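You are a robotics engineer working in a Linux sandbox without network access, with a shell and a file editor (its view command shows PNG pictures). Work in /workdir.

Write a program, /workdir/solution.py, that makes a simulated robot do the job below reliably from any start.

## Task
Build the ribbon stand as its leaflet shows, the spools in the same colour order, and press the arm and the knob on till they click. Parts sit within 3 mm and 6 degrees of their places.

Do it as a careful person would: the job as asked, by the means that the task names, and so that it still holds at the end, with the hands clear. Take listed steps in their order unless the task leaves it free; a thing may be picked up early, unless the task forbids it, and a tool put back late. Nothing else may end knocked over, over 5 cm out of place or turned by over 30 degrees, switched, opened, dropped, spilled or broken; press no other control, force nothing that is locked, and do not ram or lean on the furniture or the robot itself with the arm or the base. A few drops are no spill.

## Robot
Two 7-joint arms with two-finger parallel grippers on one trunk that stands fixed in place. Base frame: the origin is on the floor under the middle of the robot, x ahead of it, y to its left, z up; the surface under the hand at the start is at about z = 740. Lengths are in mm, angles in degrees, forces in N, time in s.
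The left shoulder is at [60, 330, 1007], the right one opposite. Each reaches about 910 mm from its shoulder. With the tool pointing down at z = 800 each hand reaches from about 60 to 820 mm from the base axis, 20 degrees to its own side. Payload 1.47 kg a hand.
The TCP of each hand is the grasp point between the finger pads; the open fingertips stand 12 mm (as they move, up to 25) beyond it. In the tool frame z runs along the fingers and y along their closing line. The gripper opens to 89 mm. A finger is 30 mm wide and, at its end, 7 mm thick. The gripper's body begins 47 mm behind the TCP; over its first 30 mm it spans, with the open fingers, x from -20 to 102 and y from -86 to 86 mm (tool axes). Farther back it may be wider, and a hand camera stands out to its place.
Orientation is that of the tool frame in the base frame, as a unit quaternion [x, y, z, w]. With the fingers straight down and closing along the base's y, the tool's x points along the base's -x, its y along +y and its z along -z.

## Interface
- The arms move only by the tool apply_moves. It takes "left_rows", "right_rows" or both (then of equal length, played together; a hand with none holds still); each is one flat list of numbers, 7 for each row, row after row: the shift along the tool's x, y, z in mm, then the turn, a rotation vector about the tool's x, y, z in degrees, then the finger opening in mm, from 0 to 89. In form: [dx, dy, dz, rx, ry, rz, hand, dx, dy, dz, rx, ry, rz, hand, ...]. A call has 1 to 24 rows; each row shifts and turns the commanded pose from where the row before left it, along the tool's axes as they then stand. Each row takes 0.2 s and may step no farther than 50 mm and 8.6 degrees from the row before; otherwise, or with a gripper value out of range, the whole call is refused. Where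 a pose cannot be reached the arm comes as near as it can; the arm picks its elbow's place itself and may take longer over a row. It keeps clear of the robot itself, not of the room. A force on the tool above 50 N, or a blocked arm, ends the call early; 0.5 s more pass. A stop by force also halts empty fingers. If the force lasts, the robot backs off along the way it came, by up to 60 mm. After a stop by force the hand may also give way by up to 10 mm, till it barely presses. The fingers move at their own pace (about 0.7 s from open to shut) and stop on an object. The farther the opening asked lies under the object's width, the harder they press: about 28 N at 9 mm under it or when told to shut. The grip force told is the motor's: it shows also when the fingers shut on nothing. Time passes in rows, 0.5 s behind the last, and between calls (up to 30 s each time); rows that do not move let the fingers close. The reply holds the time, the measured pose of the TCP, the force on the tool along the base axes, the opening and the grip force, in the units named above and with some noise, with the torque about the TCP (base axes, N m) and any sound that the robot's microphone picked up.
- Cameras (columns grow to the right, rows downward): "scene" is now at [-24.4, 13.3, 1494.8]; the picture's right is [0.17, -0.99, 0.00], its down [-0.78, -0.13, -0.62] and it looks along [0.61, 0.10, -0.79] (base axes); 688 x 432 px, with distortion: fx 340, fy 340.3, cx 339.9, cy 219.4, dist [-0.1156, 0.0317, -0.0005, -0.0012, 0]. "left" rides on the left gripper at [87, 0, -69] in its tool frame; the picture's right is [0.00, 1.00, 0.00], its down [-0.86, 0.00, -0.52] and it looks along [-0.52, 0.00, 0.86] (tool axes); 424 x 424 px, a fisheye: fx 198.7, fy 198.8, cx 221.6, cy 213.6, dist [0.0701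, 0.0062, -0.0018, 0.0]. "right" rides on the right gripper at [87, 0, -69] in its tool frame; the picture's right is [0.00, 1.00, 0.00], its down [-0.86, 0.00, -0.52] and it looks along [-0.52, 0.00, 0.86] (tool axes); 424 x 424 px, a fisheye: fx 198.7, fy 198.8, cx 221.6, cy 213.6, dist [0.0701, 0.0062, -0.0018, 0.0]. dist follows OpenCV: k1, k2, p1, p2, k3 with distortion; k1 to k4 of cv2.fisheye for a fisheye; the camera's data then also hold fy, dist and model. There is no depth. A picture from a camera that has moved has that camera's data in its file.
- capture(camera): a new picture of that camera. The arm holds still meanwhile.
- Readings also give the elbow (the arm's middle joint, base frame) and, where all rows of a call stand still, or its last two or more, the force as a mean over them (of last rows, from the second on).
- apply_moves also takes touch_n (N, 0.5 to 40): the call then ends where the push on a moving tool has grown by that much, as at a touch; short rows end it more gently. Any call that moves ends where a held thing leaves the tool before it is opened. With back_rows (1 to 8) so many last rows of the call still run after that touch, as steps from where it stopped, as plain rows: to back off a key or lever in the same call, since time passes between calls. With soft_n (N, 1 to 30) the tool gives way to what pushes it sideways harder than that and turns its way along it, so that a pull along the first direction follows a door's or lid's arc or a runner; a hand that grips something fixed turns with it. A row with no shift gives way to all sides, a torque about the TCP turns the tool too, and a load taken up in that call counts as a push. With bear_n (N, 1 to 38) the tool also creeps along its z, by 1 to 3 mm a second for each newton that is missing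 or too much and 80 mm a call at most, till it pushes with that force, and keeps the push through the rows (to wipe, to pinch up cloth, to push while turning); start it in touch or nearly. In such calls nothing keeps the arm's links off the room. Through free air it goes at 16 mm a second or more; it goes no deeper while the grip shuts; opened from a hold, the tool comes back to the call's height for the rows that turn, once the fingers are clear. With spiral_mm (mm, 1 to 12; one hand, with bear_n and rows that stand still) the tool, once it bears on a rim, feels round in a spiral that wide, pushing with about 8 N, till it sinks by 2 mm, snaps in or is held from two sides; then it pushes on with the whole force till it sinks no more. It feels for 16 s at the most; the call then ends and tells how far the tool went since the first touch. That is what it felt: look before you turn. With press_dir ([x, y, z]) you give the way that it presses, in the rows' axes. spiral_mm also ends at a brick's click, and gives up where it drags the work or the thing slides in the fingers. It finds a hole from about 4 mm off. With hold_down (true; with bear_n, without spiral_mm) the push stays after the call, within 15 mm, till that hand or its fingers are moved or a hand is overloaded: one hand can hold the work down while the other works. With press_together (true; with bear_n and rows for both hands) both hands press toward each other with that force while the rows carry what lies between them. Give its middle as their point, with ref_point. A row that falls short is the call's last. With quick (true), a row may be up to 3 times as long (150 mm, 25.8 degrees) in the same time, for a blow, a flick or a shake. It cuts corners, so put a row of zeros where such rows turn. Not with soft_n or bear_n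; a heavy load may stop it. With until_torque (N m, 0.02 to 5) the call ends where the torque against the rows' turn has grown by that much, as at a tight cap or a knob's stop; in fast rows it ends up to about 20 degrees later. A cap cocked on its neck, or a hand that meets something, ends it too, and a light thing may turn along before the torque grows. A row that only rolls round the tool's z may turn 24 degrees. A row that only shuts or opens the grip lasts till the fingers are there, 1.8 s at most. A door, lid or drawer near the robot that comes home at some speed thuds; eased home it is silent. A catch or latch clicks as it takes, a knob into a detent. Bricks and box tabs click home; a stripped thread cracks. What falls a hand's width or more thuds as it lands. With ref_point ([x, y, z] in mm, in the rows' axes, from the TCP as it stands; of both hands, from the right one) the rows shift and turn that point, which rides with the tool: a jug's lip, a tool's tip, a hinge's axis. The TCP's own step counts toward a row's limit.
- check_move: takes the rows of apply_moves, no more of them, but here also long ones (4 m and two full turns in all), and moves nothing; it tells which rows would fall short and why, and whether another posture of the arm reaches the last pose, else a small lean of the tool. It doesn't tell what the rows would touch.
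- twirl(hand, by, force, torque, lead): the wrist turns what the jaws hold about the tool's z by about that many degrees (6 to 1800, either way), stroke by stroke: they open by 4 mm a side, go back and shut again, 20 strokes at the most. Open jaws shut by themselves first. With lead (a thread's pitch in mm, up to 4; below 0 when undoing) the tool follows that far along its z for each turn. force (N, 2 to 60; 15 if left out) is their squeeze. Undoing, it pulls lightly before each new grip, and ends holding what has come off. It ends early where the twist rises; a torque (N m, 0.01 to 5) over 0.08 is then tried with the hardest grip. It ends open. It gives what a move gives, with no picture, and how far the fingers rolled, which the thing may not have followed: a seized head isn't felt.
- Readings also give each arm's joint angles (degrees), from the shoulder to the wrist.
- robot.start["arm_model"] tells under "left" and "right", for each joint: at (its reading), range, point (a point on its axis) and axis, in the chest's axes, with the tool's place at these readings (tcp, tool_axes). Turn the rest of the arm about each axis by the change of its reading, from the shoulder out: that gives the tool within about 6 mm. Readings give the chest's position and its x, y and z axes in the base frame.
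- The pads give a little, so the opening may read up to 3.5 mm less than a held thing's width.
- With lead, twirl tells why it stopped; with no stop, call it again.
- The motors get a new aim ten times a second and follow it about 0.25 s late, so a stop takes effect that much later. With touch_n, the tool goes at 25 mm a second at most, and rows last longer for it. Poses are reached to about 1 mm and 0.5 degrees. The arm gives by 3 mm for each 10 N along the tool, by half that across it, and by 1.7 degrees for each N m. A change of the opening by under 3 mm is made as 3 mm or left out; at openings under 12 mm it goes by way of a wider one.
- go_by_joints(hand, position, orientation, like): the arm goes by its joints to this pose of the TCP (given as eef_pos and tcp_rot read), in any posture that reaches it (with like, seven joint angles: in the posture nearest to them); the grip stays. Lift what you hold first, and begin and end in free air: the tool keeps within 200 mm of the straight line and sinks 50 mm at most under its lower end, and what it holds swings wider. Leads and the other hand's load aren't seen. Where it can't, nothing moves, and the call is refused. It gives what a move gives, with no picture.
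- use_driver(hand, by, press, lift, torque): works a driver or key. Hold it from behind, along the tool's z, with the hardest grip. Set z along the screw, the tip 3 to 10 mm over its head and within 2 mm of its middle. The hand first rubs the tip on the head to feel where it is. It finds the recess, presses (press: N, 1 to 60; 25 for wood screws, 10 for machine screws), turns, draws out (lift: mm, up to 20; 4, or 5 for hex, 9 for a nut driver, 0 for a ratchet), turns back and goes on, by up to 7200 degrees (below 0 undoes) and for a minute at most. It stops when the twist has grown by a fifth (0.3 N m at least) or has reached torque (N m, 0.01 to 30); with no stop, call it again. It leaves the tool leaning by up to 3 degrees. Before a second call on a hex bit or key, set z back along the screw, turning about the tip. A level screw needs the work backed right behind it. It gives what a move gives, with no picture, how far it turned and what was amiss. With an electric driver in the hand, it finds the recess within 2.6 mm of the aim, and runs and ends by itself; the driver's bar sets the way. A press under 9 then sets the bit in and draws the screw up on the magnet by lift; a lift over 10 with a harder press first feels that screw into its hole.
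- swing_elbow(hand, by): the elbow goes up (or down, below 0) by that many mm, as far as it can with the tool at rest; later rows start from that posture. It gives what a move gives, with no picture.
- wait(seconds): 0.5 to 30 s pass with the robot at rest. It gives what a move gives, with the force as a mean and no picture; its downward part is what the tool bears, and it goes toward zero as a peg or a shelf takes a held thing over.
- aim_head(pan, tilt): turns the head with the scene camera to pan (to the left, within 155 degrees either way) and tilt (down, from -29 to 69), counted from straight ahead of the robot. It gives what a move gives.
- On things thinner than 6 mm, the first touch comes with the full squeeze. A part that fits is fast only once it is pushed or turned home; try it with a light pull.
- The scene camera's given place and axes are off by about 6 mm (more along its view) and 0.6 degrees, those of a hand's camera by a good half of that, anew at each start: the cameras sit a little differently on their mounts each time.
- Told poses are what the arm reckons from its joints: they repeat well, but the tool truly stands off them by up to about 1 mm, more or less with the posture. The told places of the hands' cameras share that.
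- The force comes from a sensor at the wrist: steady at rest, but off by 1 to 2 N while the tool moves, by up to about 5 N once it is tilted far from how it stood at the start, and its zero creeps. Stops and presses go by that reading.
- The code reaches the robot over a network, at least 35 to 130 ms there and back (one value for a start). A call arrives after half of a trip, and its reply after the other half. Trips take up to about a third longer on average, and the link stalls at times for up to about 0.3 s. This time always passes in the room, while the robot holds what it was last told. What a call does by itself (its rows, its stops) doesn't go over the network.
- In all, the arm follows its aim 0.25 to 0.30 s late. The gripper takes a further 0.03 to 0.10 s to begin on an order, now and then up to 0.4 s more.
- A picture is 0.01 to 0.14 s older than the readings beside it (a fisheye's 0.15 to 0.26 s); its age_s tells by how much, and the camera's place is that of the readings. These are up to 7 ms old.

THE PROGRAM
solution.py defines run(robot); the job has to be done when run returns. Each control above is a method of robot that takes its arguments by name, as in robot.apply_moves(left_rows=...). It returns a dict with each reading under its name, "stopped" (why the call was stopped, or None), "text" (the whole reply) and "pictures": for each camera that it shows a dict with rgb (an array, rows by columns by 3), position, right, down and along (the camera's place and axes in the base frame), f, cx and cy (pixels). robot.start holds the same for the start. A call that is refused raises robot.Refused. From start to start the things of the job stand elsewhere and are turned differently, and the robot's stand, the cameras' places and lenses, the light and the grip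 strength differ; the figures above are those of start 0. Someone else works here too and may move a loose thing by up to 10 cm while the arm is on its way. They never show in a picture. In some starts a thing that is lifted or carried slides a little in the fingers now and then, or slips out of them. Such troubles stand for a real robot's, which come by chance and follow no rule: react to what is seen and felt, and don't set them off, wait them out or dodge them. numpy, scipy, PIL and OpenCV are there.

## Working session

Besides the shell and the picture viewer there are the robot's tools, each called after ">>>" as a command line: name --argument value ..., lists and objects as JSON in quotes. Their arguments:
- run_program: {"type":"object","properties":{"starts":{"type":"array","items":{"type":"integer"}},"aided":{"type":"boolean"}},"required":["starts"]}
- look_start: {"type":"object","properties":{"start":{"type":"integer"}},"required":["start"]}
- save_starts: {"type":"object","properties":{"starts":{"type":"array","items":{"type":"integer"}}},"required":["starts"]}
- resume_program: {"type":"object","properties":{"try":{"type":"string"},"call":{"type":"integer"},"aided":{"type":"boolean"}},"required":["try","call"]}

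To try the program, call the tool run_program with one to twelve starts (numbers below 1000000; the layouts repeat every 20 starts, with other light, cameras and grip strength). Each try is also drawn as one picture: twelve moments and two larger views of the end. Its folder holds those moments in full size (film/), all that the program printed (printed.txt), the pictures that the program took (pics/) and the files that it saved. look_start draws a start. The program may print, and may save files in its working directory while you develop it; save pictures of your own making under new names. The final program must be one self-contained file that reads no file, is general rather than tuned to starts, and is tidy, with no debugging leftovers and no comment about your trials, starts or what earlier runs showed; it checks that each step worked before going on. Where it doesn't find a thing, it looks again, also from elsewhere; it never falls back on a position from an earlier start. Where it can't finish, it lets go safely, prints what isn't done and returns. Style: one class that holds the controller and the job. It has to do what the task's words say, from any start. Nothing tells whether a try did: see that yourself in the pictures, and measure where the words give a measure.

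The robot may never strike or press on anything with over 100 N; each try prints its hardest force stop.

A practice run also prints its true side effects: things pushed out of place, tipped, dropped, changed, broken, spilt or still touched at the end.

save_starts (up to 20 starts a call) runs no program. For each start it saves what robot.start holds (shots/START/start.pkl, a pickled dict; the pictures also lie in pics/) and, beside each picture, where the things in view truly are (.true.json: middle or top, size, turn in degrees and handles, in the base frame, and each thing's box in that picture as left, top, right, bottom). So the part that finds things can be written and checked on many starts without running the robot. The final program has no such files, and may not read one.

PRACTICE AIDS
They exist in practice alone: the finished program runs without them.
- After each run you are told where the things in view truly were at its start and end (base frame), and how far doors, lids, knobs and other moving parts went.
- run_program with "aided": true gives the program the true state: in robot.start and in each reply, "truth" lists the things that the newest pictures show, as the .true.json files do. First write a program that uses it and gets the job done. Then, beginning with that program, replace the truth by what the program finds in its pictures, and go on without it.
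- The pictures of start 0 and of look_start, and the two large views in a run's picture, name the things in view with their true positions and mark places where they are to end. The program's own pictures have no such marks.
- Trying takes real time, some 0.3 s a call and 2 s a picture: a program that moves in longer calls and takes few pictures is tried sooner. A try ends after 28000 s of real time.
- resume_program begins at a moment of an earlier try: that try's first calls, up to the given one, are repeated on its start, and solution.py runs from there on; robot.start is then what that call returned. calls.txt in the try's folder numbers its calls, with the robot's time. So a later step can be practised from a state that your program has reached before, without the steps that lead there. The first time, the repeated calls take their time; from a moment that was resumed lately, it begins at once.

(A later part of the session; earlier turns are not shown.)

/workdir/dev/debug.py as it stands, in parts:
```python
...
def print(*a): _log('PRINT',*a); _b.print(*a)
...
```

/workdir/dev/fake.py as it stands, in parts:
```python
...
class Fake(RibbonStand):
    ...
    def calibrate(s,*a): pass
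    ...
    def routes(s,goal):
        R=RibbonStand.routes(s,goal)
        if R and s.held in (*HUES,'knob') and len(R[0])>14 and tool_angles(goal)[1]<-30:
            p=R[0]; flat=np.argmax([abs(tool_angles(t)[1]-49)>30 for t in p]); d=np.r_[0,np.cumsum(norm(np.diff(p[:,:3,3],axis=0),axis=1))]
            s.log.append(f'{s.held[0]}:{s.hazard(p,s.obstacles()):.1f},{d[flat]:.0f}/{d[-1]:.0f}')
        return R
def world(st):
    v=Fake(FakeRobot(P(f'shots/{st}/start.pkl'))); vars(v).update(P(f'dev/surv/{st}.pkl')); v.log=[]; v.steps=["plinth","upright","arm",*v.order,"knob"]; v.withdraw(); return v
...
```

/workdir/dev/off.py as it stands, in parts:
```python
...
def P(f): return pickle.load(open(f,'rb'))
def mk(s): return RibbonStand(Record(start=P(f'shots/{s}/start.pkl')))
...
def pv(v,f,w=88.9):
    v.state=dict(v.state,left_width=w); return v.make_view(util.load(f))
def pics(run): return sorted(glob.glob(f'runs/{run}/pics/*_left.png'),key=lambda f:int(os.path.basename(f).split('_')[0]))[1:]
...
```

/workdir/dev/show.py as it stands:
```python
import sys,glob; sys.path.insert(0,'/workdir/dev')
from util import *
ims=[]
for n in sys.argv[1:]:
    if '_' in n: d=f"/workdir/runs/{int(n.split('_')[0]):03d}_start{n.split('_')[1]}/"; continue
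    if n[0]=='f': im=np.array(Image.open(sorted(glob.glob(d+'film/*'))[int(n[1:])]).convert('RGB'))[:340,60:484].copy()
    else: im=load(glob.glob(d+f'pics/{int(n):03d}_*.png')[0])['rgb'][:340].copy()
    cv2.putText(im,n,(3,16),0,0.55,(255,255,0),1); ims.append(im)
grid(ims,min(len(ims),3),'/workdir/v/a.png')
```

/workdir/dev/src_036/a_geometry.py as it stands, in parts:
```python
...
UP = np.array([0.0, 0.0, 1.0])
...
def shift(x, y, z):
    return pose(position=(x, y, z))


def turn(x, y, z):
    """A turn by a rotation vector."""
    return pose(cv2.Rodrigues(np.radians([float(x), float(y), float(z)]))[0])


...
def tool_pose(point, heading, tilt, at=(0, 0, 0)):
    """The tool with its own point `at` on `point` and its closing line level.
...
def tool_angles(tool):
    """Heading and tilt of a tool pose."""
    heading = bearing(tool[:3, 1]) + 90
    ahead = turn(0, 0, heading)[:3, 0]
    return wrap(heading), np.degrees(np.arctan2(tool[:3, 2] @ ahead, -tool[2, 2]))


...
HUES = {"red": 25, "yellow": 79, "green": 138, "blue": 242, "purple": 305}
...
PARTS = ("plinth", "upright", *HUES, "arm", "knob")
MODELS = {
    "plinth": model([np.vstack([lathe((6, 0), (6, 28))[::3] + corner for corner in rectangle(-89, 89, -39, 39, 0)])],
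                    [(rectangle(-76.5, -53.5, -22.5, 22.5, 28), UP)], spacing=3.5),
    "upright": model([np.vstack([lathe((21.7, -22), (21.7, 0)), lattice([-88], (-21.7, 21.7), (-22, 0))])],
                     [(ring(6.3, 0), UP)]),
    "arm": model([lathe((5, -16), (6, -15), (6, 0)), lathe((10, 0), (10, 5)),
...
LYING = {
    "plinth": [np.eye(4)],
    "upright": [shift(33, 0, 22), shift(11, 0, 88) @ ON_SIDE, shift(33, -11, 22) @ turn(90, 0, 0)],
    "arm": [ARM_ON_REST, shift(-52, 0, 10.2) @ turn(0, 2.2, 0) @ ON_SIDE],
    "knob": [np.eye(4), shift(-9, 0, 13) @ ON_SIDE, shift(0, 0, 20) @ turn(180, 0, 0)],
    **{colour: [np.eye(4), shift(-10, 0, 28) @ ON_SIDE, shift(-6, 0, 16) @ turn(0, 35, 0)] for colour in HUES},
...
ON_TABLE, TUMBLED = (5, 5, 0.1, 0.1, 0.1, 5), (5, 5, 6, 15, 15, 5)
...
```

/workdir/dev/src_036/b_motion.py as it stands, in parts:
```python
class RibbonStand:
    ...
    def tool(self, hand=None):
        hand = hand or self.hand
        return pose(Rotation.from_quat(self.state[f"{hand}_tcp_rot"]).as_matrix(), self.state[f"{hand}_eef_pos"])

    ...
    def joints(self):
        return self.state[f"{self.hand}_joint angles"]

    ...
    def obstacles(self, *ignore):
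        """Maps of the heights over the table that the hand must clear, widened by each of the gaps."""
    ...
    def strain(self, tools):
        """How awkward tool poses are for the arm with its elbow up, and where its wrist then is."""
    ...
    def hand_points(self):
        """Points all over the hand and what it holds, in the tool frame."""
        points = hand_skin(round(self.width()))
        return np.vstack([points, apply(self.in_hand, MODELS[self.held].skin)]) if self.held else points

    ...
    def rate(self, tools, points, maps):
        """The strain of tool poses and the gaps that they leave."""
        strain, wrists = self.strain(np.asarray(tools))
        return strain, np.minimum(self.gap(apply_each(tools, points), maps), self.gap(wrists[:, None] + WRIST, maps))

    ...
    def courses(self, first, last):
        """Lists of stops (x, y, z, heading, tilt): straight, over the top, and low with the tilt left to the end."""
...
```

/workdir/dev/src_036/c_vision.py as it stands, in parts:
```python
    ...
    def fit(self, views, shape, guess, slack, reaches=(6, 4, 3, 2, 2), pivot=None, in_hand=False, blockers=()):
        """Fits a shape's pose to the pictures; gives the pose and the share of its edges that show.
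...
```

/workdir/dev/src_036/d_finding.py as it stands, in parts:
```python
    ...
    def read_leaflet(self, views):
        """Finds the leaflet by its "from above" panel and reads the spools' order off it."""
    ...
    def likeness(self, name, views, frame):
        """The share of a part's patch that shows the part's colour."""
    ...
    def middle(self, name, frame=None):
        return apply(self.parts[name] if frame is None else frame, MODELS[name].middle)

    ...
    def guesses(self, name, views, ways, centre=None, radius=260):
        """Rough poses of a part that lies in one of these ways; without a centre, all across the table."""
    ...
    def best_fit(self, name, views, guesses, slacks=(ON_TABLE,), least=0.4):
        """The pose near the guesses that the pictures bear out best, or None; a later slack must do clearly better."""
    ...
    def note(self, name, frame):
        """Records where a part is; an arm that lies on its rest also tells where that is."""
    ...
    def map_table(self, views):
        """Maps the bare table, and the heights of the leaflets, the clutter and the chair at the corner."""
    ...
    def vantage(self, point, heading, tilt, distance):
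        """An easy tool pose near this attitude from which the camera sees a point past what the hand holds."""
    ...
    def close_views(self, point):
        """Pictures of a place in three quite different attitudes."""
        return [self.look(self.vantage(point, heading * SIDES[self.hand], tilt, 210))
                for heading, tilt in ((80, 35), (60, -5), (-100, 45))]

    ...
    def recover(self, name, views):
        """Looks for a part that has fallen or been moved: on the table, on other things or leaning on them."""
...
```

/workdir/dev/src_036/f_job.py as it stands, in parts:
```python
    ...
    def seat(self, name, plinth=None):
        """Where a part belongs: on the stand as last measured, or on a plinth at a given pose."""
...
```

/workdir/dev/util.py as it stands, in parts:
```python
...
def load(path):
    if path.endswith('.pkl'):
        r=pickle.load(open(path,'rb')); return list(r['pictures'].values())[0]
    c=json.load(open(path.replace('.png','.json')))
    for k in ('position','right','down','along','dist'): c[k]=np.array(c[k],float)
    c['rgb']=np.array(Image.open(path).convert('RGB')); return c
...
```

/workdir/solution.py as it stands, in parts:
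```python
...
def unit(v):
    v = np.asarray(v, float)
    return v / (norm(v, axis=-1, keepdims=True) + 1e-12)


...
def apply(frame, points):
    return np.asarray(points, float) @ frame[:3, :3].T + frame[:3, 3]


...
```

>>> run_program --starts '[86,87,88,89,90,91,92,93]' --aided false

```text
start 86: the program ran to its end; ended at 864 s after 723 calls; force stops 0; side effects: none; picture: runs/037_start86/film.png
truly, at the start (base frame, mm): ribbon stand plinth middle [586.0, -22.0, 754.0], turned 81.0 degrees; ribbon stand upright middle [578.0, 140.0, 751.0], turned -16.0 degrees; satin ribbon spool middle [557.0, 423.0, 750.0], turned 139.0 degrees; satin ribbon spool middle [672.0, 335.0, 750.0], turned -68.0 degrees; satin ribbon spool middle [686.0, 436.0, 750.0], turned 22.0 degrees; satin ribbon spool middle [393.0, 264.0, 750.0], turned 75.0 degrees; satin ribbon spool middle [666.0, 239.0, 750.0], turned -98.0 degrees; ribbon stand arm middle [461.0, 57.0, 760.0], turned -19.0 degrees; ribbon stand knob middle [692.0, 57.0, 750.0], turned -152.0 degrees; dowel rest middle [460.0, 51.0, 750.0], turned -109.0 degrees; pressure cup middle [482.0, -205.0, 747.0], turned -90.0 degrees; waxer thumb nut middle [482.0, -285.0, 747.0], turned -90.0 degrees; ribbon stand leaflet middle [830.0, 162.0, 873.0], turned -90.0 degrees
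truly, at the end (base frame, mm): ribbon stand plinth middle [586.0, -20.0, 754.0], turned 81.0 degrees; ribbon stand upright middle [576.0, -84.0, 803.0], turned -97.0 degrees; satin ribbon spool middle [580.0, -56.0, 834.0], turned 172.0 degrees; satin ribbon spool middle [584.0, -36.0, 833.0], turned -5.0 degrees; satin ribbon spool middle [587.0, -16.0, 832.0], turned -12.0 degrees; satin ribbon spool middle [590.0, 4.0, 832.0], turned -30.0 degrees; satin ribbon spool middle [593.0, 25.0, 831.0], turned 3.0 degrees; ribbon stand knob middle [597.0, 48.0, 832.0], turned -9.0 degrees; worn wax ring middle [482.0, -365.0, 748.0], turned -90.0 degrees; scrap tray middle [492.0, -495.0, 753.0], turned -90.0 degrees; waxer thumb nut middle [482.0, -285.0, 747.0], turned -90.0 degrees; new wax ring middle [592.0, -435.0, 748.0], turned -90.0 degrees; pressure cup middle [482.0, -205.0, 747.0], turned -90.0 degrees; dowel rest middle [460.0, 51.0, 750.0], turned -109.0 degrees
The ribbon stand is built.

start 87: the program ran to its end; ended at 930 s after 783 calls; force stops 0; side effects: none; picture: runs/037_start87/film.png
truly, at the start (base frame, mm): ribbon stand plinth middle [518.0, 35.0, 754.0], turned -97.0 degrees; ribbon stand upright middle [530.0, 279.0, 751.0], turned -155.0 degrees; satin ribbon spool middle [426.0, 280.0, 750.0], turned 91.0 degrees; satin ribbon spool middle [557.0, 387.0, 750.0], turned 118.0 degrees; satin ribbon spool middle [391.0, 447.0, 750.0], turned -165.0 degrees; satin ribbon spool middle [295.0, 328.0, 750.0], turned 45.0 degrees; satin ribbon spool middle [343.0, 540.0, 750.0], turned -10.0 degrees; ribbon stand arm middle [369.0, 128.0, 760.0], turned -18.0 degrees; ribbon stand knob middle [522.0, 170.0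, 750.0], turned 68.0 degrees; dowel rest middle [369.0, 122.0, 750.0], turned -108.0 degrees; pressure cup middle [382.0, -105.0, 747.0], turned -90.0 degrees; waxer thumb nut middle [382.0, -185.0, 747.0], turned -90.0 degrees; ribbon stand leaflet middle [725.0, 266.0, 873.0], turned -88.0 degrees; worn wax ring middle [382.0, -265.0, 748.0], turned -90.0 degrees; yarn waxer leaflet middle [721.0, -245.0, 873.0], turned -90.0 degrees
truly, at the end (base frame, mm): ribbon stand plinth middle [547.0, 27.0, 754.0], turned 89.0 degrees; ribbon stand upright middle [546.0, -38.0, 803.0], turned -102.0 degrees; satin ribbon spool middle [547.0, -10.0, 834.0], turned -12.0 degrees; satin ribbon spool middle [547.0, 11.0, 833.0], turned -179.0 degrees; satin ribbon spool middle [547.0, 31.0, 832.0], turned 179.0 degrees; satin ribbon spool middle [548.0, 51.0, 832.0], turned -3.0 degrees; satin ribbon spool middle [548.0, 73.0, 831.0], turned 0.0 degrees; ribbon stand knob middle [548.0, 96.0, 832.0], turned 26.0 degrees; scrap tray middle [392.0, -395.0, 753.0], turned -90.0 degrees; new wax ring middle [492.0, -335.0, 748.0], turned -90.0 degrees; worn wax ring middle [382.0, -265.0, 748.0], turned -90.0 degrees; ribbon stand leaflet middle [725.0, 266.0, 873.0], turned -88.0 degrees; waxer thumb nut middle [382.0, -185.0, 747.0], turned -90.0 degrees; dowel rest middle [368.0, 122.0, 750.0], turned -108.0 degrees; pressure cup middle [382.0, -105.0, 747.0], turned -90.0 degrees; yarn waxer leaflet middle [721.0, -245.0, 873.0], turned -90.0 degrees
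The ribbon stand is built.

start 88: the program ran to its end; ended at 887 s after 765 calls; force stops 0; side effects: none; picture: runs/037_start88/film.png
truly, at the start (base frame, mm): ribbon stand plinth middle [609.0, -50.0, 754.0], turned 128.0 degrees; ribbon stand upright middle [599.0, 108.0, 751.0], turned 164.0 degrees; satin ribbon spool middle [499.0, 378.0, 750.0], turned -61.0 degrees; satin ribbon spool middle [465.0, 193.0, 750.0], turned -67.0 degrees; satin ribbon spool middle [663.0, 309.0, 750.0], turned -84.0 degrees; satin ribbon spool middle [636.0, 393.0, 750.0], turned 164.0 degrees; satin ribbon spool middle [399.0, 311.0, 750.0], turned 53.0 degrees; ribbon stand arm middle [447.0, 38.0, 760.0], turned -28.0 degrees; ribbon stand knob middle [578.0, 314.0, 750.0], turned -48.0 degrees; dowel rest middle [445.0, 32.0, 750.0], turned -118.0 degrees; pressure cup middle [482.0, -205.0, 747.0], turned -90.0 degrees; waxer thumb nut middle [482.0, -285.0, 747.0], turned -90.0 degrees
truly, at the end (base frame, mm): ribbon stand plinth middle [600.0, -49.0, 754.0], turned 80.0 degrees; ribbon stand upright middle [589.0, -112.0, 803.0], turned -100.0 degrees; satin ribbon spool middle [594.0, -85.0, 834.0], turned -7.0 degrees; satin ribbon spool middle [597.0, -66.0, 833.0], turned -9.0 degrees; satin ribbon spool middle [601.0, -45.0, 832.0], turned -7.0 degrees; satin ribbon spool middle [604.0, -25.0, 832.0], turned 170.0 degrees; satin ribbon spool middle [608.0, -5.0, 831.0], turned -14.0 degrees; ribbon stand knob middle [612.0, 19.0, 832.0], turned -8.0 degrees; worn wax ring middle [482.0, -365.0, 748.0], turned -90.0 degrees; scrap tray middle [492.0, -495.0, 753.0], turned -90.0 degrees; waxer thumb nut middle [482.0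, -285.0, 747.0], turned -90.0 degrees; new wax ring middle [592.0, -435.0, 748.0], turned -90.0 degrees; pressure cup middle [482.0, -205.0, 747.0], turned -90.0 degrees; dowel rest middle [445.0, 32.0, 750.0], turned -118.0 degrees
The ribbon stand is built.

start 89: the program ran to its end; ended at 2857 s after 2204 calls; force stops 0; side effects: none; picture: runs/037_start89/film.png
truly, at the start (base frame, mm): ribbon stand plinth middle [622.0, 4.0, 754.0], turned -106.0 degrees; ribbon stand upright middle [644.0, 261.0, 751.0], turned 159.0 degrees; satin ribbon spool middle [565.0, 360.0, 750.0], turned 49.0 degrees; satin ribbon spool middle [605.0, 474.0, 750.0], turned 114.0 degrees; satin ribbon spool middle [667.0, 365.0, 750.0], turned 119.0 degrees; satin ribbon spool middle [460.0, 342.0, 750.0], turned -56.0 degrees; satin ribbon spool middle [531.0, 221.0, 750.0], turned 93.0 degrees; ribbon stand arm middle [445.0, 68.0, 760.0], turned -16.0 degrees; ribbon stand knob middle [515.0, 149.0, 750.0], turned -87.0 degrees; dowel rest middle [445.0, 62.0, 750.0], turned -106.0 degrees; pressure cup middle [482.0, -155.0, 747.0], turned -90.0 degrees; waxer thumb nut middle [482.0, -235.0, 747.0], turned -90.0 degrees; worn wax ring middle [482.0, -315.0, 748.0], turned -90.0 degrees; ribbon stand leaflet middle [821.0, 185.0, 873.0], turned -90.0 degrees
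truly, at the end (base frame, mm): ribbon stand plinth middle [606.0, 106.0, 754.0], turned 90.0 degrees; ribbon stand upright middle [606.0, 41.0, 803.0], turned -90.0 degrees; satin ribbon spool middle [606.0, 68.0, 834.0], turned -1.0 degrees; satin ribbon spool middle [606.0, 88.0, 833.0], turned -34.0 degrees; satin ribbon spool middle [606.0, 109.0, 832.0], turned -178.0 degrees; satin ribbon spool middle [606.0, 128.0, 832.0], turned 4.0 degrees; satin ribbon spool middle [606.0, 149.0, 831.0], turned 174.0 degrees; ribbon stand arm middle [606.0, 105.0, 834.0], turned -68.0 degrees; ribbon stand knob middle [492.0, 324.0, 750.0], turned -80.0 degrees; scrap tray middle [492.0, -445.0, 753.0], turned -90.0 degrees; worn wax ring middle [482.0, -315.0, 748.0], turned -90.0 degrees; waxer thumb nut middle [482.0, -235.0, 747.0], turned -90.0 degrees; new wax ring middle [592.0, -385.0, 748.0], turned -90.0 degrees; pressure cup middle [482.0, -155.0, 747.0], turned -90.0 degrees; dowel rest middle [445.0, 62.0, 750.0], turned -106.0 degrees
Trouble: the plinth slipped out of the fingers.
Trouble: the upright slipped out of the fingers.
Trouble: the purple is not on the stand.
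Trouble: the knob slipped out of the fingers.
Trouble: the knob slipped out of the fingers.
Trouble: the knob slipped out of the fingers.
Trouble: the left hand found no way to [445. 329. 821.].
Trouble: the left hand found no way to [445. 329. 821.].
Trouble: the left hand found no way to [445. 329. 821.].
Trouble: the left hand found no way to [445. 330. 821.].
Trouble: the left hand found no way to [445. 330. 821.].
Trouble: the left hand found no way to [445. 329. 821.].
Trouble: the left hand found no way to [445. 329. 821.].
Trouble: the left hand found no way to [445. 329. 821.].
Trouble: the left hand found no way to [445. 329. 821.].
Trouble: the left hand found no way to [445. 329. 821.].
Not done: knob.

start 90: the program ran to its end; ended at 853 s after 754 calls; force stops 0; side effects: none; picture: runs/037_start90/film.png
truly, at the start (base frame, mm): ribbon stand plinth middle [620.0, 76.0, 754.0], turned -88.0 degrees; ribbon stand upright middle [651.0, 249.0, 751.0], turned -76.0 degrees; satin ribbon spool middle [588.0, 514.0, 750.0], turned -73.0 degrees; satin ribbon spool middle [721.0, 514.0, 750.0], turned -164.0 degrees; satin ribbon spool middle [544.0, 319.0, 750.0], turned -178.0 degrees; satin ribbon spool middle [493.0, 430.0, 750.0], turned 136.0 degrees; satin ribbon spool middle [503.0, 525.0, 750.0], turned 102.0 degrees; ribbon stand arm middle [509.0, 183.0, 760.0], turned -29.0 degrees; ribbon stand knob middle [465.0, 321.0, 750.0], turned -16.0 degrees; dowel rest middle [507.0, 178.0, 750.0], turned -119.0 degrees; pressure cup middle [532.0, -105.0, 747.0], turned -90.0 degrees; waxer thumb nut middle [532.0, -185.0, 747.0], turned -90.0 degrees; worn wax ring middle [532.0, -265.0, 748.0], turned -90.0 degrees
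truly, at the end (base frame, mm): ribbon stand plinth middle [610.0, 63.0, 754.0], turned 89.0 degrees; ribbon stand upright middle [609.0, -2.0, 803.0], turned -91.0 degrees; satin ribbon spool middle [609.0, 26.0, 834.0], turned 2.0 degrees; satin ribbon spool middle [610.0, 46.0, 833.0], turned 178.0 degrees; satin ribbon spool middle [610.0, 68.0, 832.0], turned 179.0 degrees; satin ribbon spool middle [610.0, 88.0, 832.0], turned -178.0 degrees; satin ribbon spool middle [611.0, 108.0, 831.0], turned -149.0 degrees; ribbon stand knob middle [611.0, 132.0, 832.0], turned 0.0 degrees; scrap tray middle [542.0, -395.0, 753.0], turned -90.0 degrees; dowel rest middle [506.0, 178.0, 750.0], turned -119.0 degrees; worn wax ring middle [532.0, -265.0, 748.0], turned -90.0 degrees; waxer thumb nut middle [532.0, -185.0, 747.0], turned -90.0 degrees; new wax ring middle [642.0, -335.0, 748.0], turned -90.0 degrees
The ribbon stand is built.

start 91: the program ran to its end; ended at 1002 s after 851 calls; force stops 0; side effects: none; picture: runs/037_start91/film.png
truly, at the start (base frame, mm): ribbon stand plinth middle [665.0, 38.0, 754.0], turned 61.0 degrees; ribbon stand upright middle [682.0, 244.0, 751.0], turned 126.0 degrees; satin ribbon spool middle [596.0, 454.0, 750.0], turned -48.0 degrees; satin ribbon spool middle [483.0, 455.0, 750.0], turned -82.0 degrees; satin ribbon spool middle [792.0, 454.0, 750.0], turned 174.0 degrees; satin ribbon spool middle [476.0, 330.0, 750.0], turned 118.0 degrees; satin ribbon spool middle [570.0, 274.0, 750.0], turned -72.0 degrees; ribbon stand arm middle [528.0, 26.0, 760.0], turned 7.0 degrees; ribbon stand knob middle [493.0, 170.0, 750.0], turned -14.0 degrees; dowel rest middle [530.0, 20.0, 750.0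], turned -83.0 degrees; pressure cup middle [532.0, -155.0, 747.0], turned -90.0 degrees; waxer thumb nut middle [532.0, -235.0, 747.0], turned -90.0 degrees; worn wax ring middle [532.0, -315.0, 748.0], turned -90.0 degrees
truly, at the end (base frame, mm): ribbon stand plinth middle [664.0, 57.0, 754.0], turned 90.0 degrees; ribbon stand upright middle [664.0, -8.0, 803.0], turned -92.0 degrees; satin ribbon spool middle [664.0, 20.0, 834.0], turned 3.0 degrees; satin ribbon spool middle [664.0, 40.0, 833.0], turned 15.0 degrees; satin ribbon spool middle [664.0, 61.0, 832.0], turned 3.0 degrees; satin ribbon spool middle [664.0, 81.0, 832.0], turned -177.0 degrees; satin ribbon spool middle [664.0, 103.0, 831.0], turned 15.0 degrees; ribbon stand knob middle [664.0, 126.0, 832.0], turned 0.0 degrees; scrap tray middle [542.0, -445.0, 753.0], turned -90.0 degrees; worn wax ring middle [532.0, -315.0, 748.0], turned -90.0 degrees; waxer thumb nut middle [532.0, -235.0, 747.0], turned -90.0 degrees; new wax ring middle [642.0, -385.0, 748.0], turned -90.0 degrees; pressure cup middle [532.0, -155.0, 747.0], turned -90.0 degrees
Trouble: the green slipped out of the fingers.
The ribbon stand is built.

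start 92: the program ran to its end; ended at 966 s after 810 calls; force stops 0; side effects: none; picture: runs/037_start92/film.png
truly, at the start (base frame, mm): ribbon stand plinth middle [713.0, 70.0, 754.0], turned -90.0 degrees; ribbon stand upright middle [667.0, 234.0, 751.0], turned 154.0 degrees; satin ribbon spool middle [513.0, 431.0, 750.0], turned -32.0 degrees; satin ribbon spool middle [615.0, 338.0, 750.0], turned 0.0 degrees; satin ribbon spool middle [617.0, 131.0, 750.0], turned -2.0 degrees; satin ribbon spool middle [499.0, 305.0, 750.0], turned 60.0 degrees; satin ribbon spool middle [761.0, 449.0, 750.0], turned -160.0 degrees; ribbon stand arm middle [544.0, 103.0, 760.0], turned -2.0 degrees; ribbon stand knob middle [617.0, 45.0, 750.0], turned -179.0 degrees; pressure cup middle [532.0, -155.0, 747.0], turned -90.0 degrees; dowel rest middle [545.0, 97.0, 750.0], turned -92.0 degrees; waxer thumb nut middle [532.0, -235.0, 747.0], turned -90.0 degrees; worn wax ring middle [532.0, -315.0, 748.0], turned -90.0 degrees
truly, at the end (base frame, mm): ribbon stand plinth middle [695.0, 68.0, 754.0], turned 80.0 degrees; ribbon stand upright middle [683.0, 5.0, 803.0], turned -100.0 degrees; satin ribbon spool middle [688.0, 32.0, 834.0], turned -9.0 degrees; satin ribbon spool middle [692.0, 52.0, 833.0], turned -10.0 degrees; satin ribbon spool middle [695.0, 73.0, 832.0], turned -14.0 degrees; satin ribbon spool middle [699.0, 93.0, 832.0], turned -14.0 degrees; satin ribbon spool middle [702.0, 112.0, 831.0], turned -9.0 degrees; ribbon stand knob middle [706.0, 136.0, 832.0], turned 105.0 degrees; scrap tray middle [542.0, -445.0, 753.0], turned -90.0 degrees; worn wax ring middle [532.0, -315.0, 748.0], turned -90.0 degrees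; waxer thumb nut middle [532.0, -235.0, 747.0], turned -90.0 degrees; new wax ring middle [642.0, -385.0, 748.0], turned -90.0 degrees; dowel rest middle [543.0, 97.0, 750.0], turned -93.0 degrees; pressure cup middle [532.0, -155.0, 747.0], turned -90.0 degrees
The ribbon stand is built.

start 93: the program ran to its end; ended at 918 s after 800 calls; force stops 0; side effects: none; picture: runs/037_start93/film.png
truly, at the start (base frame, mm): ribbon stand plinth middle [610.0, -62.0, 754.0], turned -79.0 degrees; ribbon stand upright middle [513.0, 201.0, 751.0], turned 113.0 degrees; satin ribbon spool middle [673.0, 331.0, 750.0], turned 68.0 degrees; satin ribbon spool middle [408.0, 349.0, 750.0], turned 16.0 degrees; satin ribbon spool middle [639.0, 139.0, 750.0], turned 13.0 degrees; satin ribbon spool middle [419.0, 216.0, 750.0], turned 22.0 degrees; satin ribbon spool middle [523.0, 390.0, 750.0], turned -21.0 degrees; ribbon stand arm middle [462.0, 51.0, 760.0], turned 16.0 degrees; ribbon stand knob middle [597.0, 279.0, 750.0], turned 102.0 degrees; dowel rest middle [465.0, 46.0, 750.0], turned -74.0 degrees; pressure cup middle [482.0, -255.0, 747.0], turned -90.0 degrees; waxer thumb nut middle [482.0, -335.0, 747.0], turned -90.0 degrees; ribbon stand leaflet middle [823.0, 152.0, 873.0], turned -90.0 degrees
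truly, at the end (base frame, mm): ribbon stand plinth middle [580.0, -8.0, 754.0], turned 90.0 degrees; ribbon stand upright middle [579.0, -73.0, 803.0], turned -90.0 degrees; satin ribbon spool middle [579.0, -45.0, 834.0], turned -168.0 degrees; satin ribbon spool middle [579.0, -24.0, 833.0], turned 0.0 degrees; satin ribbon spool middle [580.0, -4.0, 832.0], turned -180.0 degrees; satin ribbon spool middle [580.0, 16.0, 832.0], turned -2.0 degrees; satin ribbon spool middle [580.0, 37.0, 831.0], turned 1.0 degrees; ribbon stand knob middle [580.0, 61.0, 832.0], turned -177.0 degrees; worn wax ring middle [482.0, -415.0, 748.0], turned -90.0 degrees; waxer thumb nut middle [482.0, -335.0, 747.0], turned -90.0 degrees; pressure cup middle [482.0, -255.0, 747.0], turned -90.0 degrees; scrap tray middle [492.0, -545.0, 753.0], turned -90.0 degrees; new wax ring middle [592.0, -485.0, 748.0], turned -90.0 degrees; dowel rest middle [465.0, 46.0, 750.0], turned -74.0 degrees
Trouble: the upright is not in sight.
Trouble: the upright is not in sight.
The ribbon stand is built.
```

```bash
cd /workdir; tail -75 runs/037_start89/calls.txt | awk '{print $4}' | uniq -c | tr '\n' ' ' | tr -s ' '; echo; python3 - <<'EOF'
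import glob,os,json,numpy as np
fs=sorted(glob.glob('runs/037_start89/pics/*_left.json'),key=lambda f:int(os.path.basename(f).split('_')[0]))
print(len(fs))
for f in fs[-100:-72]+fs[-10:]:
    j=json.load(open(f)); print(os.path.basename(f),np.round(j['position']).astype(int),np.round(j['along'],2))
EOF
```

```text
 3 apply_moves 1 check_move 3 apply_moves 1 wait 1 capture 1 check_move 3 apply_moves 1 wait 1 capture 1 check_move 1 swing_elbow 4 apply_moves 1 wait 1 capture 1 check_move 3 apply_moves 1 wait 1 capture 1 check_move 3 apply_moves 1 wait 1 capture 1 check_move 2 apply_moves 1 swing_elbow 3 apply_moves 1 wait 1 capture 1 check_move 3 apply_moves 1 wait 1 capture 1 check_move 6 apply_moves 1 wait 1 capture 1 wait 1 apply_moves 1 check_move 6 apply_moves 1 check_move 6 apply_moves 
211
1304_left.json [583 314 935] [-0.3  -0.51 -0.81]
1316_left.json [547 286 954] [-0.04 -0.24 -0.97]
1326_left.json [532 222 920] [-0.09 -0.05 -0.99]
1335_left.json [663 177 992] [-0.41 -0.16 -0.9 ]
1345_left.json [501 333 876] [ 0.2  -0.75 -0.63]
1351_left.json [500 334 806] [ 0.2  -0.75 -0.63]
1355_left.json [500 334 806] [ 0.2  -0.75 -0.63]
1379_left.json [ 549  370 1129] [-0.11  0.   -0.99]
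1386_left.json [ 550  170 1129] [-0.11  0.   -0.99]
1395_left.json [ 531    0 1128] [-0.11 -0.   -0.99]
1403_left.json [ 497   37 1113] [-0.18  0.31 -0.93]
1409_left.json [ 497  267 1112] [-0.18  0.31 -0.93]
1418_left.json [491 234 963] [ 0.03  0.06 -1.  ]
1424_left.json [560 359 935] [-0.3  -0.51 -0.81]
1439_left.json [526 330 954] [-0.04 -0.24 -0.97]
1452_left.json [509 267 918] [-0.08 -0.07 -0.99]
1461_left.json [662 176 992] [-0.41 -0.15 -0.9 ]
1468_left.json [569 366 876] [-0.39 -0.67 -0.63]
1473_left.json [569 368 806] [-0.39 -0.67 -0.63]
1477_left.json [569 368 806] [-0.39 -0.67 -0.63]
1503_left.json [ 610  330 1143] [-0.11  0.   -0.99]
1511_left.json [ 610  131 1143] [-0.11  0.   -0.99]
1520_left.json [ 590  -40 1144] [-0.11  0.   -0.99]
1529_left.json [ 556   -3 1127] [-0.18  0.32 -0.93]
1539_left.json [ 556  227 1128] [-0.18  0.32 -0.93]
1548_left.json [483 296 961] [ 0.01  0.06 -1.  ]
1557_left.json [542 423 935] [-0.29 -0.51 -0.81]
1566_left.json [508 394 953] [-0.05 -0.23 -0.97]
2182_left.json [543 422 935] [-0.3  -0.51 -0.81]
2191_left.json [508 393 953] [-0.04 -0.23 -0.97]
2211_left.json [ 609  371 1159] [-0.11 -0.   -0.99]
2217_left.json [ 609  170 1158] [-0.11  0.   -0.99]
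2225_left.json [ 589    0 1160] [-0.11  0.   -0.99]
2231_left.json [ 557   37 1143] [-0.18  0.31 -0.93]
2237_left.json [ 557  266 1142] [-0.18  0.31 -0.93]
2247_left.json [482 294 962] [ 0.01  0.07 -1.  ]
2253_left.json [543 423 934] [-0.29 -0.51 -0.81]
2262_left.json [508 394 952] [-0.04 -0.24 -0.97]
```

```bash
cd /workdir; python3 dev/show.py 37_89 1477 1503 1548 1557 1566 2262; ls runs/037_start89/pics | tail -4; awk '$4=="capture"{n++; if(n>=133 && n<=139) print n,$0}' runs/037_start89/calls.txt; cat dev/mkexp.py | cut -c1-200; cat dev/fake.py | cut -c1-220 | head -50
```

```text
960_left.json
960_left.png
995_left.json
995_left.png
133 1455 1763.0 s capture
134 1464 1771.4 s capture
135 1474 1780.2 s capture
136 1483 1821.4 s capture
137 1492 1829.0 s capture
138 1501 1840.5 s capture
139 1518 1860.6 s capture
"""mkexp.py RUN START N: solution.py = src + debug + state of the snapshot at call N + dev/exp.py (defines experiment(job))"""
import sys,glob,pickle,zlib,base64; sys.path.insert(0,'/workdir/dev')
from replay import snaps
run,start,n=map(int,sys.argv[1:4])
s=[x for x in pickle.load(open(f'/workdir/runs/{run:03d}_start{start}/snaps.pkl','rb')) if x['n']==n][-1]; v=s['vars']; print(s['what'])
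src=''.join(open(f).read() for f in sorted(glob.glob('/workdir/dev/src/*.py'))+['/workdir/dev/debug.py','/workdir/dev/exp.py'])
src+=f'''
import zlib as _z, base64 as _64
def _go(self):
    vars(self).update(_pickle.loads(_z.decompress(_64.b64decode({base64.b64encode(zlib.compress(pickle.dumps(v)))!r})))); self.pause(); self.take_in(self.state,['left','right']); experiment(self)
RibbonStand._run=RibbonStand.run; RibbonStand.run=_go
_run0=run
def run(robot):
    robot.start=dict(_pickle.loads(_64.b64decode({base64.b64encode(pickle.dumps(pickle.load(open(f'/workdir/runs/{run:03d}_start{start}/rec.pkl','rb'))[0]))!r})))
    _run0(robot)
'''
open('/workdir/solution.py','w').write(src)
"""kinematic stand-in: perfect vision, no physics; tests the planning"""
exec(open('/workdir/dev/off.py').read())
class FakeRobot:
    class Refused(Exception): pass
    def __init__(s,start):
        s.start=start; s.st=dict(start); s.T={h:pose(Rotation.from_quat(start[h+'_tcp_rot']).as_matrix(),start[h+'_eef_pos']) for h in SIDES}; s.minw=0; s.n=0
        for h in SIDES: s.st[h+'_joint angles']=[0]*6+[start[h+'_joint angles'][6]]
    def roll(s,h): return tool_angles(s.T[h])[0]-bearing(s.T[h][:3,3]-[60,330*SIDES[h],0])
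    def apply_moves(s,**k):
        s.st=dict(s.st); s.n+=1
        for h in SIDES:
            for r in np.reshape(k.get(h+'_rows',[]),(-1,7)):
                assert norm(r[:3])<50 and norm(r[3:6])<8.6,r
                s.T[h]=s.T[h]@shift(*r[:3])@turn(*r[3:6]); j=s.st[h+'_joint angles'][6]*SIDES[h]
                s.st.update({h+'_eef_pos':s.T[h][:3,3],h+'_tcp_rot':Rotation.from_matrix(s.T[h][:3,:3]).as_quat(),h+'_width':r[6] or s.minw,h+'_joint angles':[0]*6+[SIDES[h]*(j+wrap(s.roll(h)-j))]})
        s.st['stopped']=None; return s.st
    def wait(s,**k): return s.apply_moves()
    def check_move(s,**k): return {}
class Fake(RibbonStand):
    def look(s,p=None):
        if p is not None: s.travel(p)
    def fit(s,v,shape,guess,*a,**k): return guess,1.
    def likeness(s,*a): return 1.
    def calibrate(s,*a): pass
    def find_hole(s,*a): pass
    def grasp(s,*a):
        g=RibbonStand.grasp(s,*a); s.robot.minw=g.width if not s.held else s.robot.minw; return g
    def press(s,limit): s.clicked=limit>20
    def move_part(s,name,t):
        RibbonStand.move_part(s,name,t); s.log.append(f'MOVE{s.holder[0]}:{name[0]}{tool_angles(s.picked_at)[1]:.0f}')
    def routes(s,goal):
        R=RibbonStand.routes(s,goal)
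        if R and s.held in (*HUES,'knob') and len(R[0])>14 and tool_angles(goal)[1]<-30:
            p=R[0]; flat=np.argmax([abs(tool_angles(t)[1]-49)>30 for t in p]); d=np.r_[0,np.cumsum(norm(np.diff(p[:,:3,3],axis=0),axis=1))]
            s.log.append(f'{s.held[0]}:{s.hazard(p,s.obstacles()):.1f},{d[flat]:.0f}/{d[-1]:.0f}')
        return R
def world(st):
    v=Fake(FakeRobot(P(f'shots/{st}/start.pkl'))); vars(v).update(P(f'dev/surv/{st}.pkl')); v.log=[]; v.steps=["plinth","upright","arm",*v.order,"knob"]; v.withdraw(); return v
if __name__=='__main__':
    for st in map(int,sys.argv[1:]) if sys.argv[1:] else sorted(int(os.path.basename(f)[:-4]) for f in glob.glob('dev/surv/*.pkl')):
        v=world(st); t=time.time()
        try:
            for n in v.steps: v.build(n)
            v.withdraw()
        except RuntimeError as e: v.log.append('FAIL '+str(e))
        print(st,*v.log,round(time.time()-t),'s',flush=True)
```

View /workdir/v/a.png

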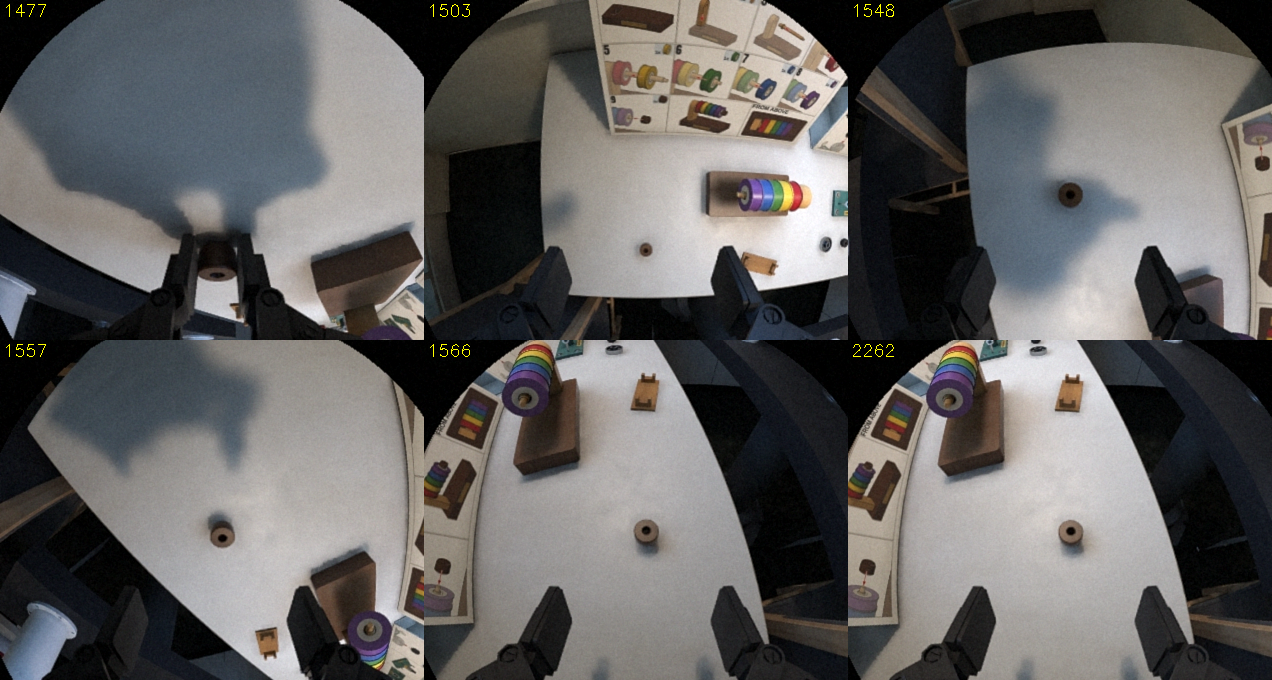

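```bash
cd /workdir/dev; cat > t35.py <<'EOF'
import sys; sys.argv=sys.argv[:1]
__name__='x'
exec(open('/workdir/dev/fake.py').read())
import json
v=world(9); print(sorted(P('dev/surv/9.pkl')))
# this try's own survey, from its pictures
fs=pics('037_start89'); real=mk(9); real.told_mount=dict(v.told_mount)
views=[pv(real,f) for f in fs[:6]]
real.read_leaflet(views[:3])
for n in PARTS: real.note(n,real.best_fit(n,views[:3],real.guesses(n,views[:3],LYING[n][:1])))
real.calibrate(views,["plinth","upright",*HUES]); real.read_leaflet(views[:3]); real.map_table(views)
for k in ('mount','table','surroundings','bare','leaflet','parts'): setattr(v,k,getattr(real,k))
pickle.dump({k:getattr(real,k) for k in ('mount','table','surroundings','bare','leaflet','parts','order')},open('/tmp/s89.pkl','wb'))
pl=shift(606,106,v.table)@turn(0,0,90); v.done=v.steps[:-1]
v.parts['plinth']=pl
for n in v.done[1:]: v.parts[n]=v.seat(n,pl)
v.parts['knob']=shift(492,324,v.table)@LYING['knob'][2]
v.close_views(v.middle('knob')); print('at',v.tool()[:3,3].round(),tool_angles(v.tool()),v.joints()[6])
g=v.vantage(v.parts['knob'][:3,3],0,25,160); maps=v.obstacles()
print('goal',g[:3,3].round(),tool_angles(g),v.rate([g,v.tool()],v.hand_points(),maps),len(v.routes(g)))
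first,last=(np.r_[t[:3,3],tool_angles(t)] for t in (v.tool(),g))
for stops in list(v.courses(first,last))[:31:2]:
    pace=np.cumsum([0,*norm(np.diff(stops,axis=0)/[30,30,30,6.5,6.5],axis=1)]); marks=np.linspace(0,pace[-1],int(pace[-1])+2)
    st=np.column_stack([np.interp(marks,pace,c) for c in stops.T]); path=np.array([tool_pose(s[:3],s[3],s[4]) for s in st])
    s,gp=v.rate(path,v.hand_points(),maps); print(stops[1].round(),''.join('S' if a>=100 else 'G' if b<=0 else '.' for a,b in zip(s,gp)))
EOF
python3 t35.py 2>&1 | tail -30 | cut -c1-200
```

```text
['bare', 'leaflet', 'mount', 'order', 'parts', 'surroundings', 'table', 'told_mount']
at [509. 403. 838.] (np.float64(-100.0), np.float64(44.999999999999964)) -109.2467890794046
goal [473. 327. 916.] (np.float64(0.0), np.float64(14.999999999999998)) (array([0.17871412, 0.28491704]), array([30., 30.])) 31
[473. 327. 916.   0.  15.] ..................
[ 509.  403.  916. -100.    0.] ...........................
[ 489.  334.  916. -100.    0.] ...........................
[ 470.  265.  916. -100.    0.] .............................
[ 509.  403.  956. -100.    0.] ............................
[ 489.  334.  956. -100.    0.] ............................
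[ 470.  265.  956. -100.    0.] ..............................
[ 509.  403. 1006. -100.    0.] ..............................
[ 489.  334. 1006. -100.    0.] ..............................
[ 470.  265. 1006. -100.    0.] ................................
[ 509.  403. 1066. -100.    0.] .................................
[ 489.  334. 1066. -100.    0.] .................................
[ 470.  265. 1066. -100.    0.] ..................................
[ 509.  403. 1136. -100.    0.] .....................................
[ 489.  334. 1136. -100.    0.] .....................................
[ 470.  265. 1136. -100.    0.] ......................................
```

```bash
cd /workdir/dev; cat > t36.py <<'EOF'
from off import *
import pickle
def scene():
    v=mk(9); vars(v).update(P('/tmp/s89.pkl')); v.steps=["plinth","upright","arm",*v.order,"knob"]
    pl=shift(606,106,v.table)@turn(0,0,90); v.done=v.steps[:-1]; v.parts['plinth']=pl
    for n in v.done[1:]: v.parts[n]=v.seat(n,pl)
    del v.parts['knob']; return v
fs=pics('037_start89'); k0=[i for i,f in enumerate(fs) if '/1503_' in f][0]
if __name__=='__main__':
  for k in (k0,len(fs)-8):
    v=scene(); far=[pv(v,f) for f in fs[k:k+5]]; near=[pv(v,f) for f in fs[k+5:k+8]]
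    v.close_views=lambda c:near
    v.recover('knob',far); f=v.parts['knob']; print('found',v.middle('knob').round(1),'z axis',f[:3,2].round(2))
    name='knob'; flat=LYING[name][0]; ways=[*LYING[name],shift(0,0,20)@flat,shift(0,0,28)@flat]
    if k==k0:
      seen=set()
      for g in v.guesses(name,near,ways,v.middle(name),30):
        o=[]
        for sl in (ON_TABLE,TUMBLED):
            fr,s=v.fit(near,MODELS[name],g,sl); o.append(f'{v.middle(name,fr).round()} {fr[:3,2].round(1)+0} {s:.2f} {v.likeness(name,near,fr):.2f}')
        t=' | '.join(o)
        if t not in seen: print('  ',t); seen.add(t)
    out=-f[:3,2]; print('outward',out.round(2),out@(v.shoulder['left']+900*UP-v.middle('knob')))
EOF
python3 t36.py 2>&1 | head -34 | cut -c1-170
```

```text
found [491.4 326.2 754.9] z axis [ 0.02 -0.03  1.  ]
   [491. 324. 750.] [0. 0. 1.] 0.52 0.93 | [491. 326. 755.] [0. 0. 1.] 0.78 0.96
   [491. 326. 750.] [ 0.  0. -1.] 0.76 0.96 | [491. 326. 750.] [ 0.   0.1 -1. ] 0.78 0.96
   [491. 324. 750.] [0. 0. 1.] 0.52 0.93 | [491. 326. 755.] [0. 0. 1.] 0.78 0.95
   [490. 324. 753.] [-0.7 -0.7  0. ] 0.50 0.96 | [490. 324. 753.] [-0.7 -0.8  0. ] 0.49 0.96
   [492. 324. 753.] [ 0.4 -0.9  0. ] 0.48 0.96 | [492. 324. 755.] [ 0.4 -0.9  0.2] 0.59 0.96
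   [494. 332. 770.] [0. 0. 1.] 0.39 0.82 | [491. 326. 755.] [0. 0. 1.] 0.78 0.96
   [494. 325. 753.] [ 1.  -0.3  0. ] 0.53 0.96 | [493. 326. 754.] [ 0.9 -0.2  0.3] 0.64 0.96
   [489. 327. 753.] [-1.   0.3  0. ] 0.48 0.93 | [490. 327. 755.] [-0.9  0.3  0.4] 0.63 0.95
   [491. 329. 753.] [-0.3  0.9  0. ] 0.53 0.95 | [491. 328. 753.] [-0.3  0.9  0.2] 0.58 0.96
   [493. 328. 753.] [0.8 0.6 0. ] 0.53 0.96 | [493. 328. 754.] [0.8 0.6 0.2] 0.61 0.96
   [492. 328. 753.] [0.2 1.  0. ] 0.56 0.96 | [492. 327. 754.] [ 0.2  1.  -0.2] 0.48 0.95
   [492. 329. 753.] [0.4 0.9 0. ] 0.57 0.96 | [492. 329. 754.] [0.4 0.9 0.2] 0.65 0.96
   [491. 324. 753.] [-0.2 -1.   0. ] 0.50 0.96 | [491. 324. 755.] [-0.2 -0.9  0.3] 0.56 0.96
   [494. 326. 753.] [1.  0.1 0. ] 0.50 0.96 | [494. 326. 755.] [1.  0.1 0.3] 0.60 0.96
   [492. 328. 753.] [0. 1. 0.] 0.54 0.93 | [491. 326. 757.] [ 0.   1.  -0.2] 0.46 0.95
   [494. 326. 753.] [ 1.  -0.1  0. ] 0.49 0.96 | [493. 326. 754.] [ 1.  -0.1  0.3] 0.61 0.96
   [492. 329. 753.] [0.4 0.9 0. ] 0.57 0.96 | [491. 326. 754.] [ 0.4  0.9 -0.3] 0.49 0.96
   [489. 328. 753.] [-0.7  0.7  0. ] 0.51 0.95 | [489. 328. 754.] [-0.7  0.7  0. ] 0.50 0.96
   [491. 328. 753.] [-0.2  1.   0. ] 0.53 0.95 | [491. 326. 756.] [-0.2  0.9 -0.3] 0.46 0.95
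   [491. 325. 770.] [0. 0. 1.] 0.43 0.84 | [491. 324. 768.] [ 0.  -0.1  1. ] 0.51 0.82
   [489. 324. 753.] [-0.7 -0.7  0. ] 0.50 0.96 | [490. 324. 752.] [-0.7 -0.7 -0.1] 0.51 0.96
outward [-0.02  0.03 -1.  ] -1143.4327511375243
found [491.5 326.  755.6] z axis [-0.01 -0.03  1.  ]
outward [ 0.01  0.03 -1.  ] -1154.9624097427795
```

```bash
cd /workdir/dev; md5sum ../solution.py; sed -i "s|v.parts\['knob'\]=shift(492,324,v.table)@LYING\['knob'\]\[2\]|v.parts['knob']=shift(491.4,326.2,v.table+5.3)@LYING['knob'][2]|" t35.py; cat >> t35.py <<'EOF'
for c in (0,40,90):
  for b in (-10,0,10):
    t=tool_pose(v.parts['knob'][:3,3],0,25+b,apply(v.mount['left'],unit([0,-.1,1])*(160+c)))
    print(c,b,t[:3,3].round(),np.round(v.rate([t],v.hand_points(),maps),2).ravel(),len(v.routes(t)))
EOF
python3 t35.py 2>&1 | tail -28 | cut -c1-160; python3 - <<'EOF'
import json,numpy as np
for n in (1548,1557,1566):
    j=json.load(open(f'/workdir/runs/037_start89/pics/{n}_left.json')); print(n,np.round(j['position']),'heading',round(np.degrees(np.arctan2(j['right'][1],j['right'][0]))+90))
EOF
```

```text
c866aad674fc70378061511482621723  ../solution.py
['bare', 'leaflet', 'mount', 'order', 'parts', 'surroundings', 'table', 'told_mount']
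at [509. 405. 843.] (np.float64(-100.0), np.float64(44.99999999999999)) -109.53249599389096
goal [473. 330. 921.] (np.float64(0.0), np.float64(14.999999999999998)) (array([0.14711198, 0.28022885]), array([30., 30.])) 31
[473. 330. 921.   0.  15.] ..................
[ 509.  405.  921. -100.    0.] ...........................
[ 489.  336.  921. -100.    0.] ...........................
[ 470.  266.  921. -100.    0.] .............................
[ 509.  405.  961. -100.    0.] ............................
[ 489.  336.  961. -100.    0.] ............................
[ 470.  266.  961. -100.    0.] ..............................
[ 509.  405. 1011. -100.    0.] ..............................
[ 489.  336. 1011. -100.    0.] ..............................
[ 470.  266. 1011. -100.    0.] ................................
[ 509.  405. 1071. -100.    0.] .................................
[ 489.  336. 1071. -100.    0.] .................................
[ 470.  266. 1071. -100.    0.] ..................................
[ 509.  405. 1141. -100.    0.] .....................................
[ 489.  336. 1141. -100.    0.] .....................................
[ 470.  266. 1141. -100.    0.] ......................................
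0 -10 [456. 329. 833.] [101.14  30.  ] 0
0 0 [445. 329. 826.] [105.53  30.  ] 0
0 10 [435. 329. 817.] [102.57  30.  ] 0
40 -10 [464. 329. 872.] [ 0.56 30.  ] 29
40 0 [445. 329. 866.] [102.02  30.  ] 0
40 10 [429. 329. 856.] [107.62  30.  ] 0
90 -10 [473. 330. 921.] [ 0.15 30.  ] 31
90 0 [446. 330. 916.] [ 0.97 30.  ] 28
90 10 [420. 330. 905.] [103.13  30.  ] 0
1548 [483. 296. 961.] heading 80
1557 [542. 423. 935.] heading 60
1566 [508. 394. 953.] heading 260
```

```bash
cd /workdir/dev; python3 - <<'EOF' 2>&1 | cut -c1-170
from off import *
v=mk(9)
for z in range(806,842,3):
    s=v.strain(np.array([tool_pose((x,329.4,z),0,25) for x in range(415,535,6)]))[0]
    print(z,' '.join(f'{a:5.1f}' for a in s))
print('x  ',' '.join(f'{x:5d}' for x in range(415,535,6)))
EOF
```

```text
806 102.1 102.1 102.1 102.0 102.0 102.0 102.0 102.0 101.9 101.9 101.9 101.9 101.9 101.9 101.9 101.9 101.9 101.9 101.8 101.8
809 102.0 102.0 102.0 101.9 101.9 101.9 101.9 101.9 101.8 101.8 101.8 101.8 101.8 101.8 101.8 101.8 101.8 101.8 101.8 101.8
812 102.0 101.9 101.9 101.9 101.8 101.8 101.8 101.8 101.8 101.8 101.8 101.8 101.8 101.8 101.8 101.7 101.7 101.7 101.0 104.9
815 101.9 101.9 101.8 101.8 101.8 101.7 101.7 101.7 101.7 101.7 101.7 101.7 101.7 101.7 101.7 101.7 101.0 105.0 105.3 105.4
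818   0.9 101.8 101.8 101.7 101.7 101.7 101.7 101.6 101.6 101.6 101.6 101.6 101.7   1.0 104.6 105.2 105.3 105.4 105.3 102.4
821 105.8 105.7 105.5 105.2 104.3 101.7 101.2 101.3 102.1 104.3 104.9 105.1 105.3 105.3 105.4 105.4 105.2 102.4 102.7 102.6
824 107.1 105.9 105.8 105.7 105.6 105.5 105.5 105.4 105.4 105.4 105.4 105.4 105.4 105.3 105.3 102.7 102.6 102.6 102.4 102.6
827 103.2 102.8 102.6 105.8 105.7 105.6 105.5 105.4 105.3 105.2 102.2 102.5 102.7 102.6 102.6 101.6 102.3 102.6 102.5 102.7
830 102.4 103.0 102.9 102.9 102.8 102.8 102.7 102.7 102.7 102.6 102.6 102.6 102.1 102.3 102.6 102.4 102.5 102.7 102.7 102.6
833 102.8 102.8 102.3 102.4 102.4 102.3 102.3 102.3 102.3 102.2 102.5 102.6 102.3 102.4 102.7 102.7 102.7 102.6 102.6 102.6
836 103.1 102.9 102.6 102.4 102.3 102.2 102.2 102.2 102.3 102.5 102.6 102.7 102.7 102.7 102.6 102.6 102.6 102.6 102.5 102.5
839 103.0 103.0 102.9 102.9 102.9 102.8 102.8 102.7 102.7 102.7 102.6 102.6 102.6 102.6 102.6 102.5 102.5 102.5 102.5 102.4
x     415   421   427   433   439   445   451   457   463   469   475   481   487   493   499   505   511   517   523   529
```

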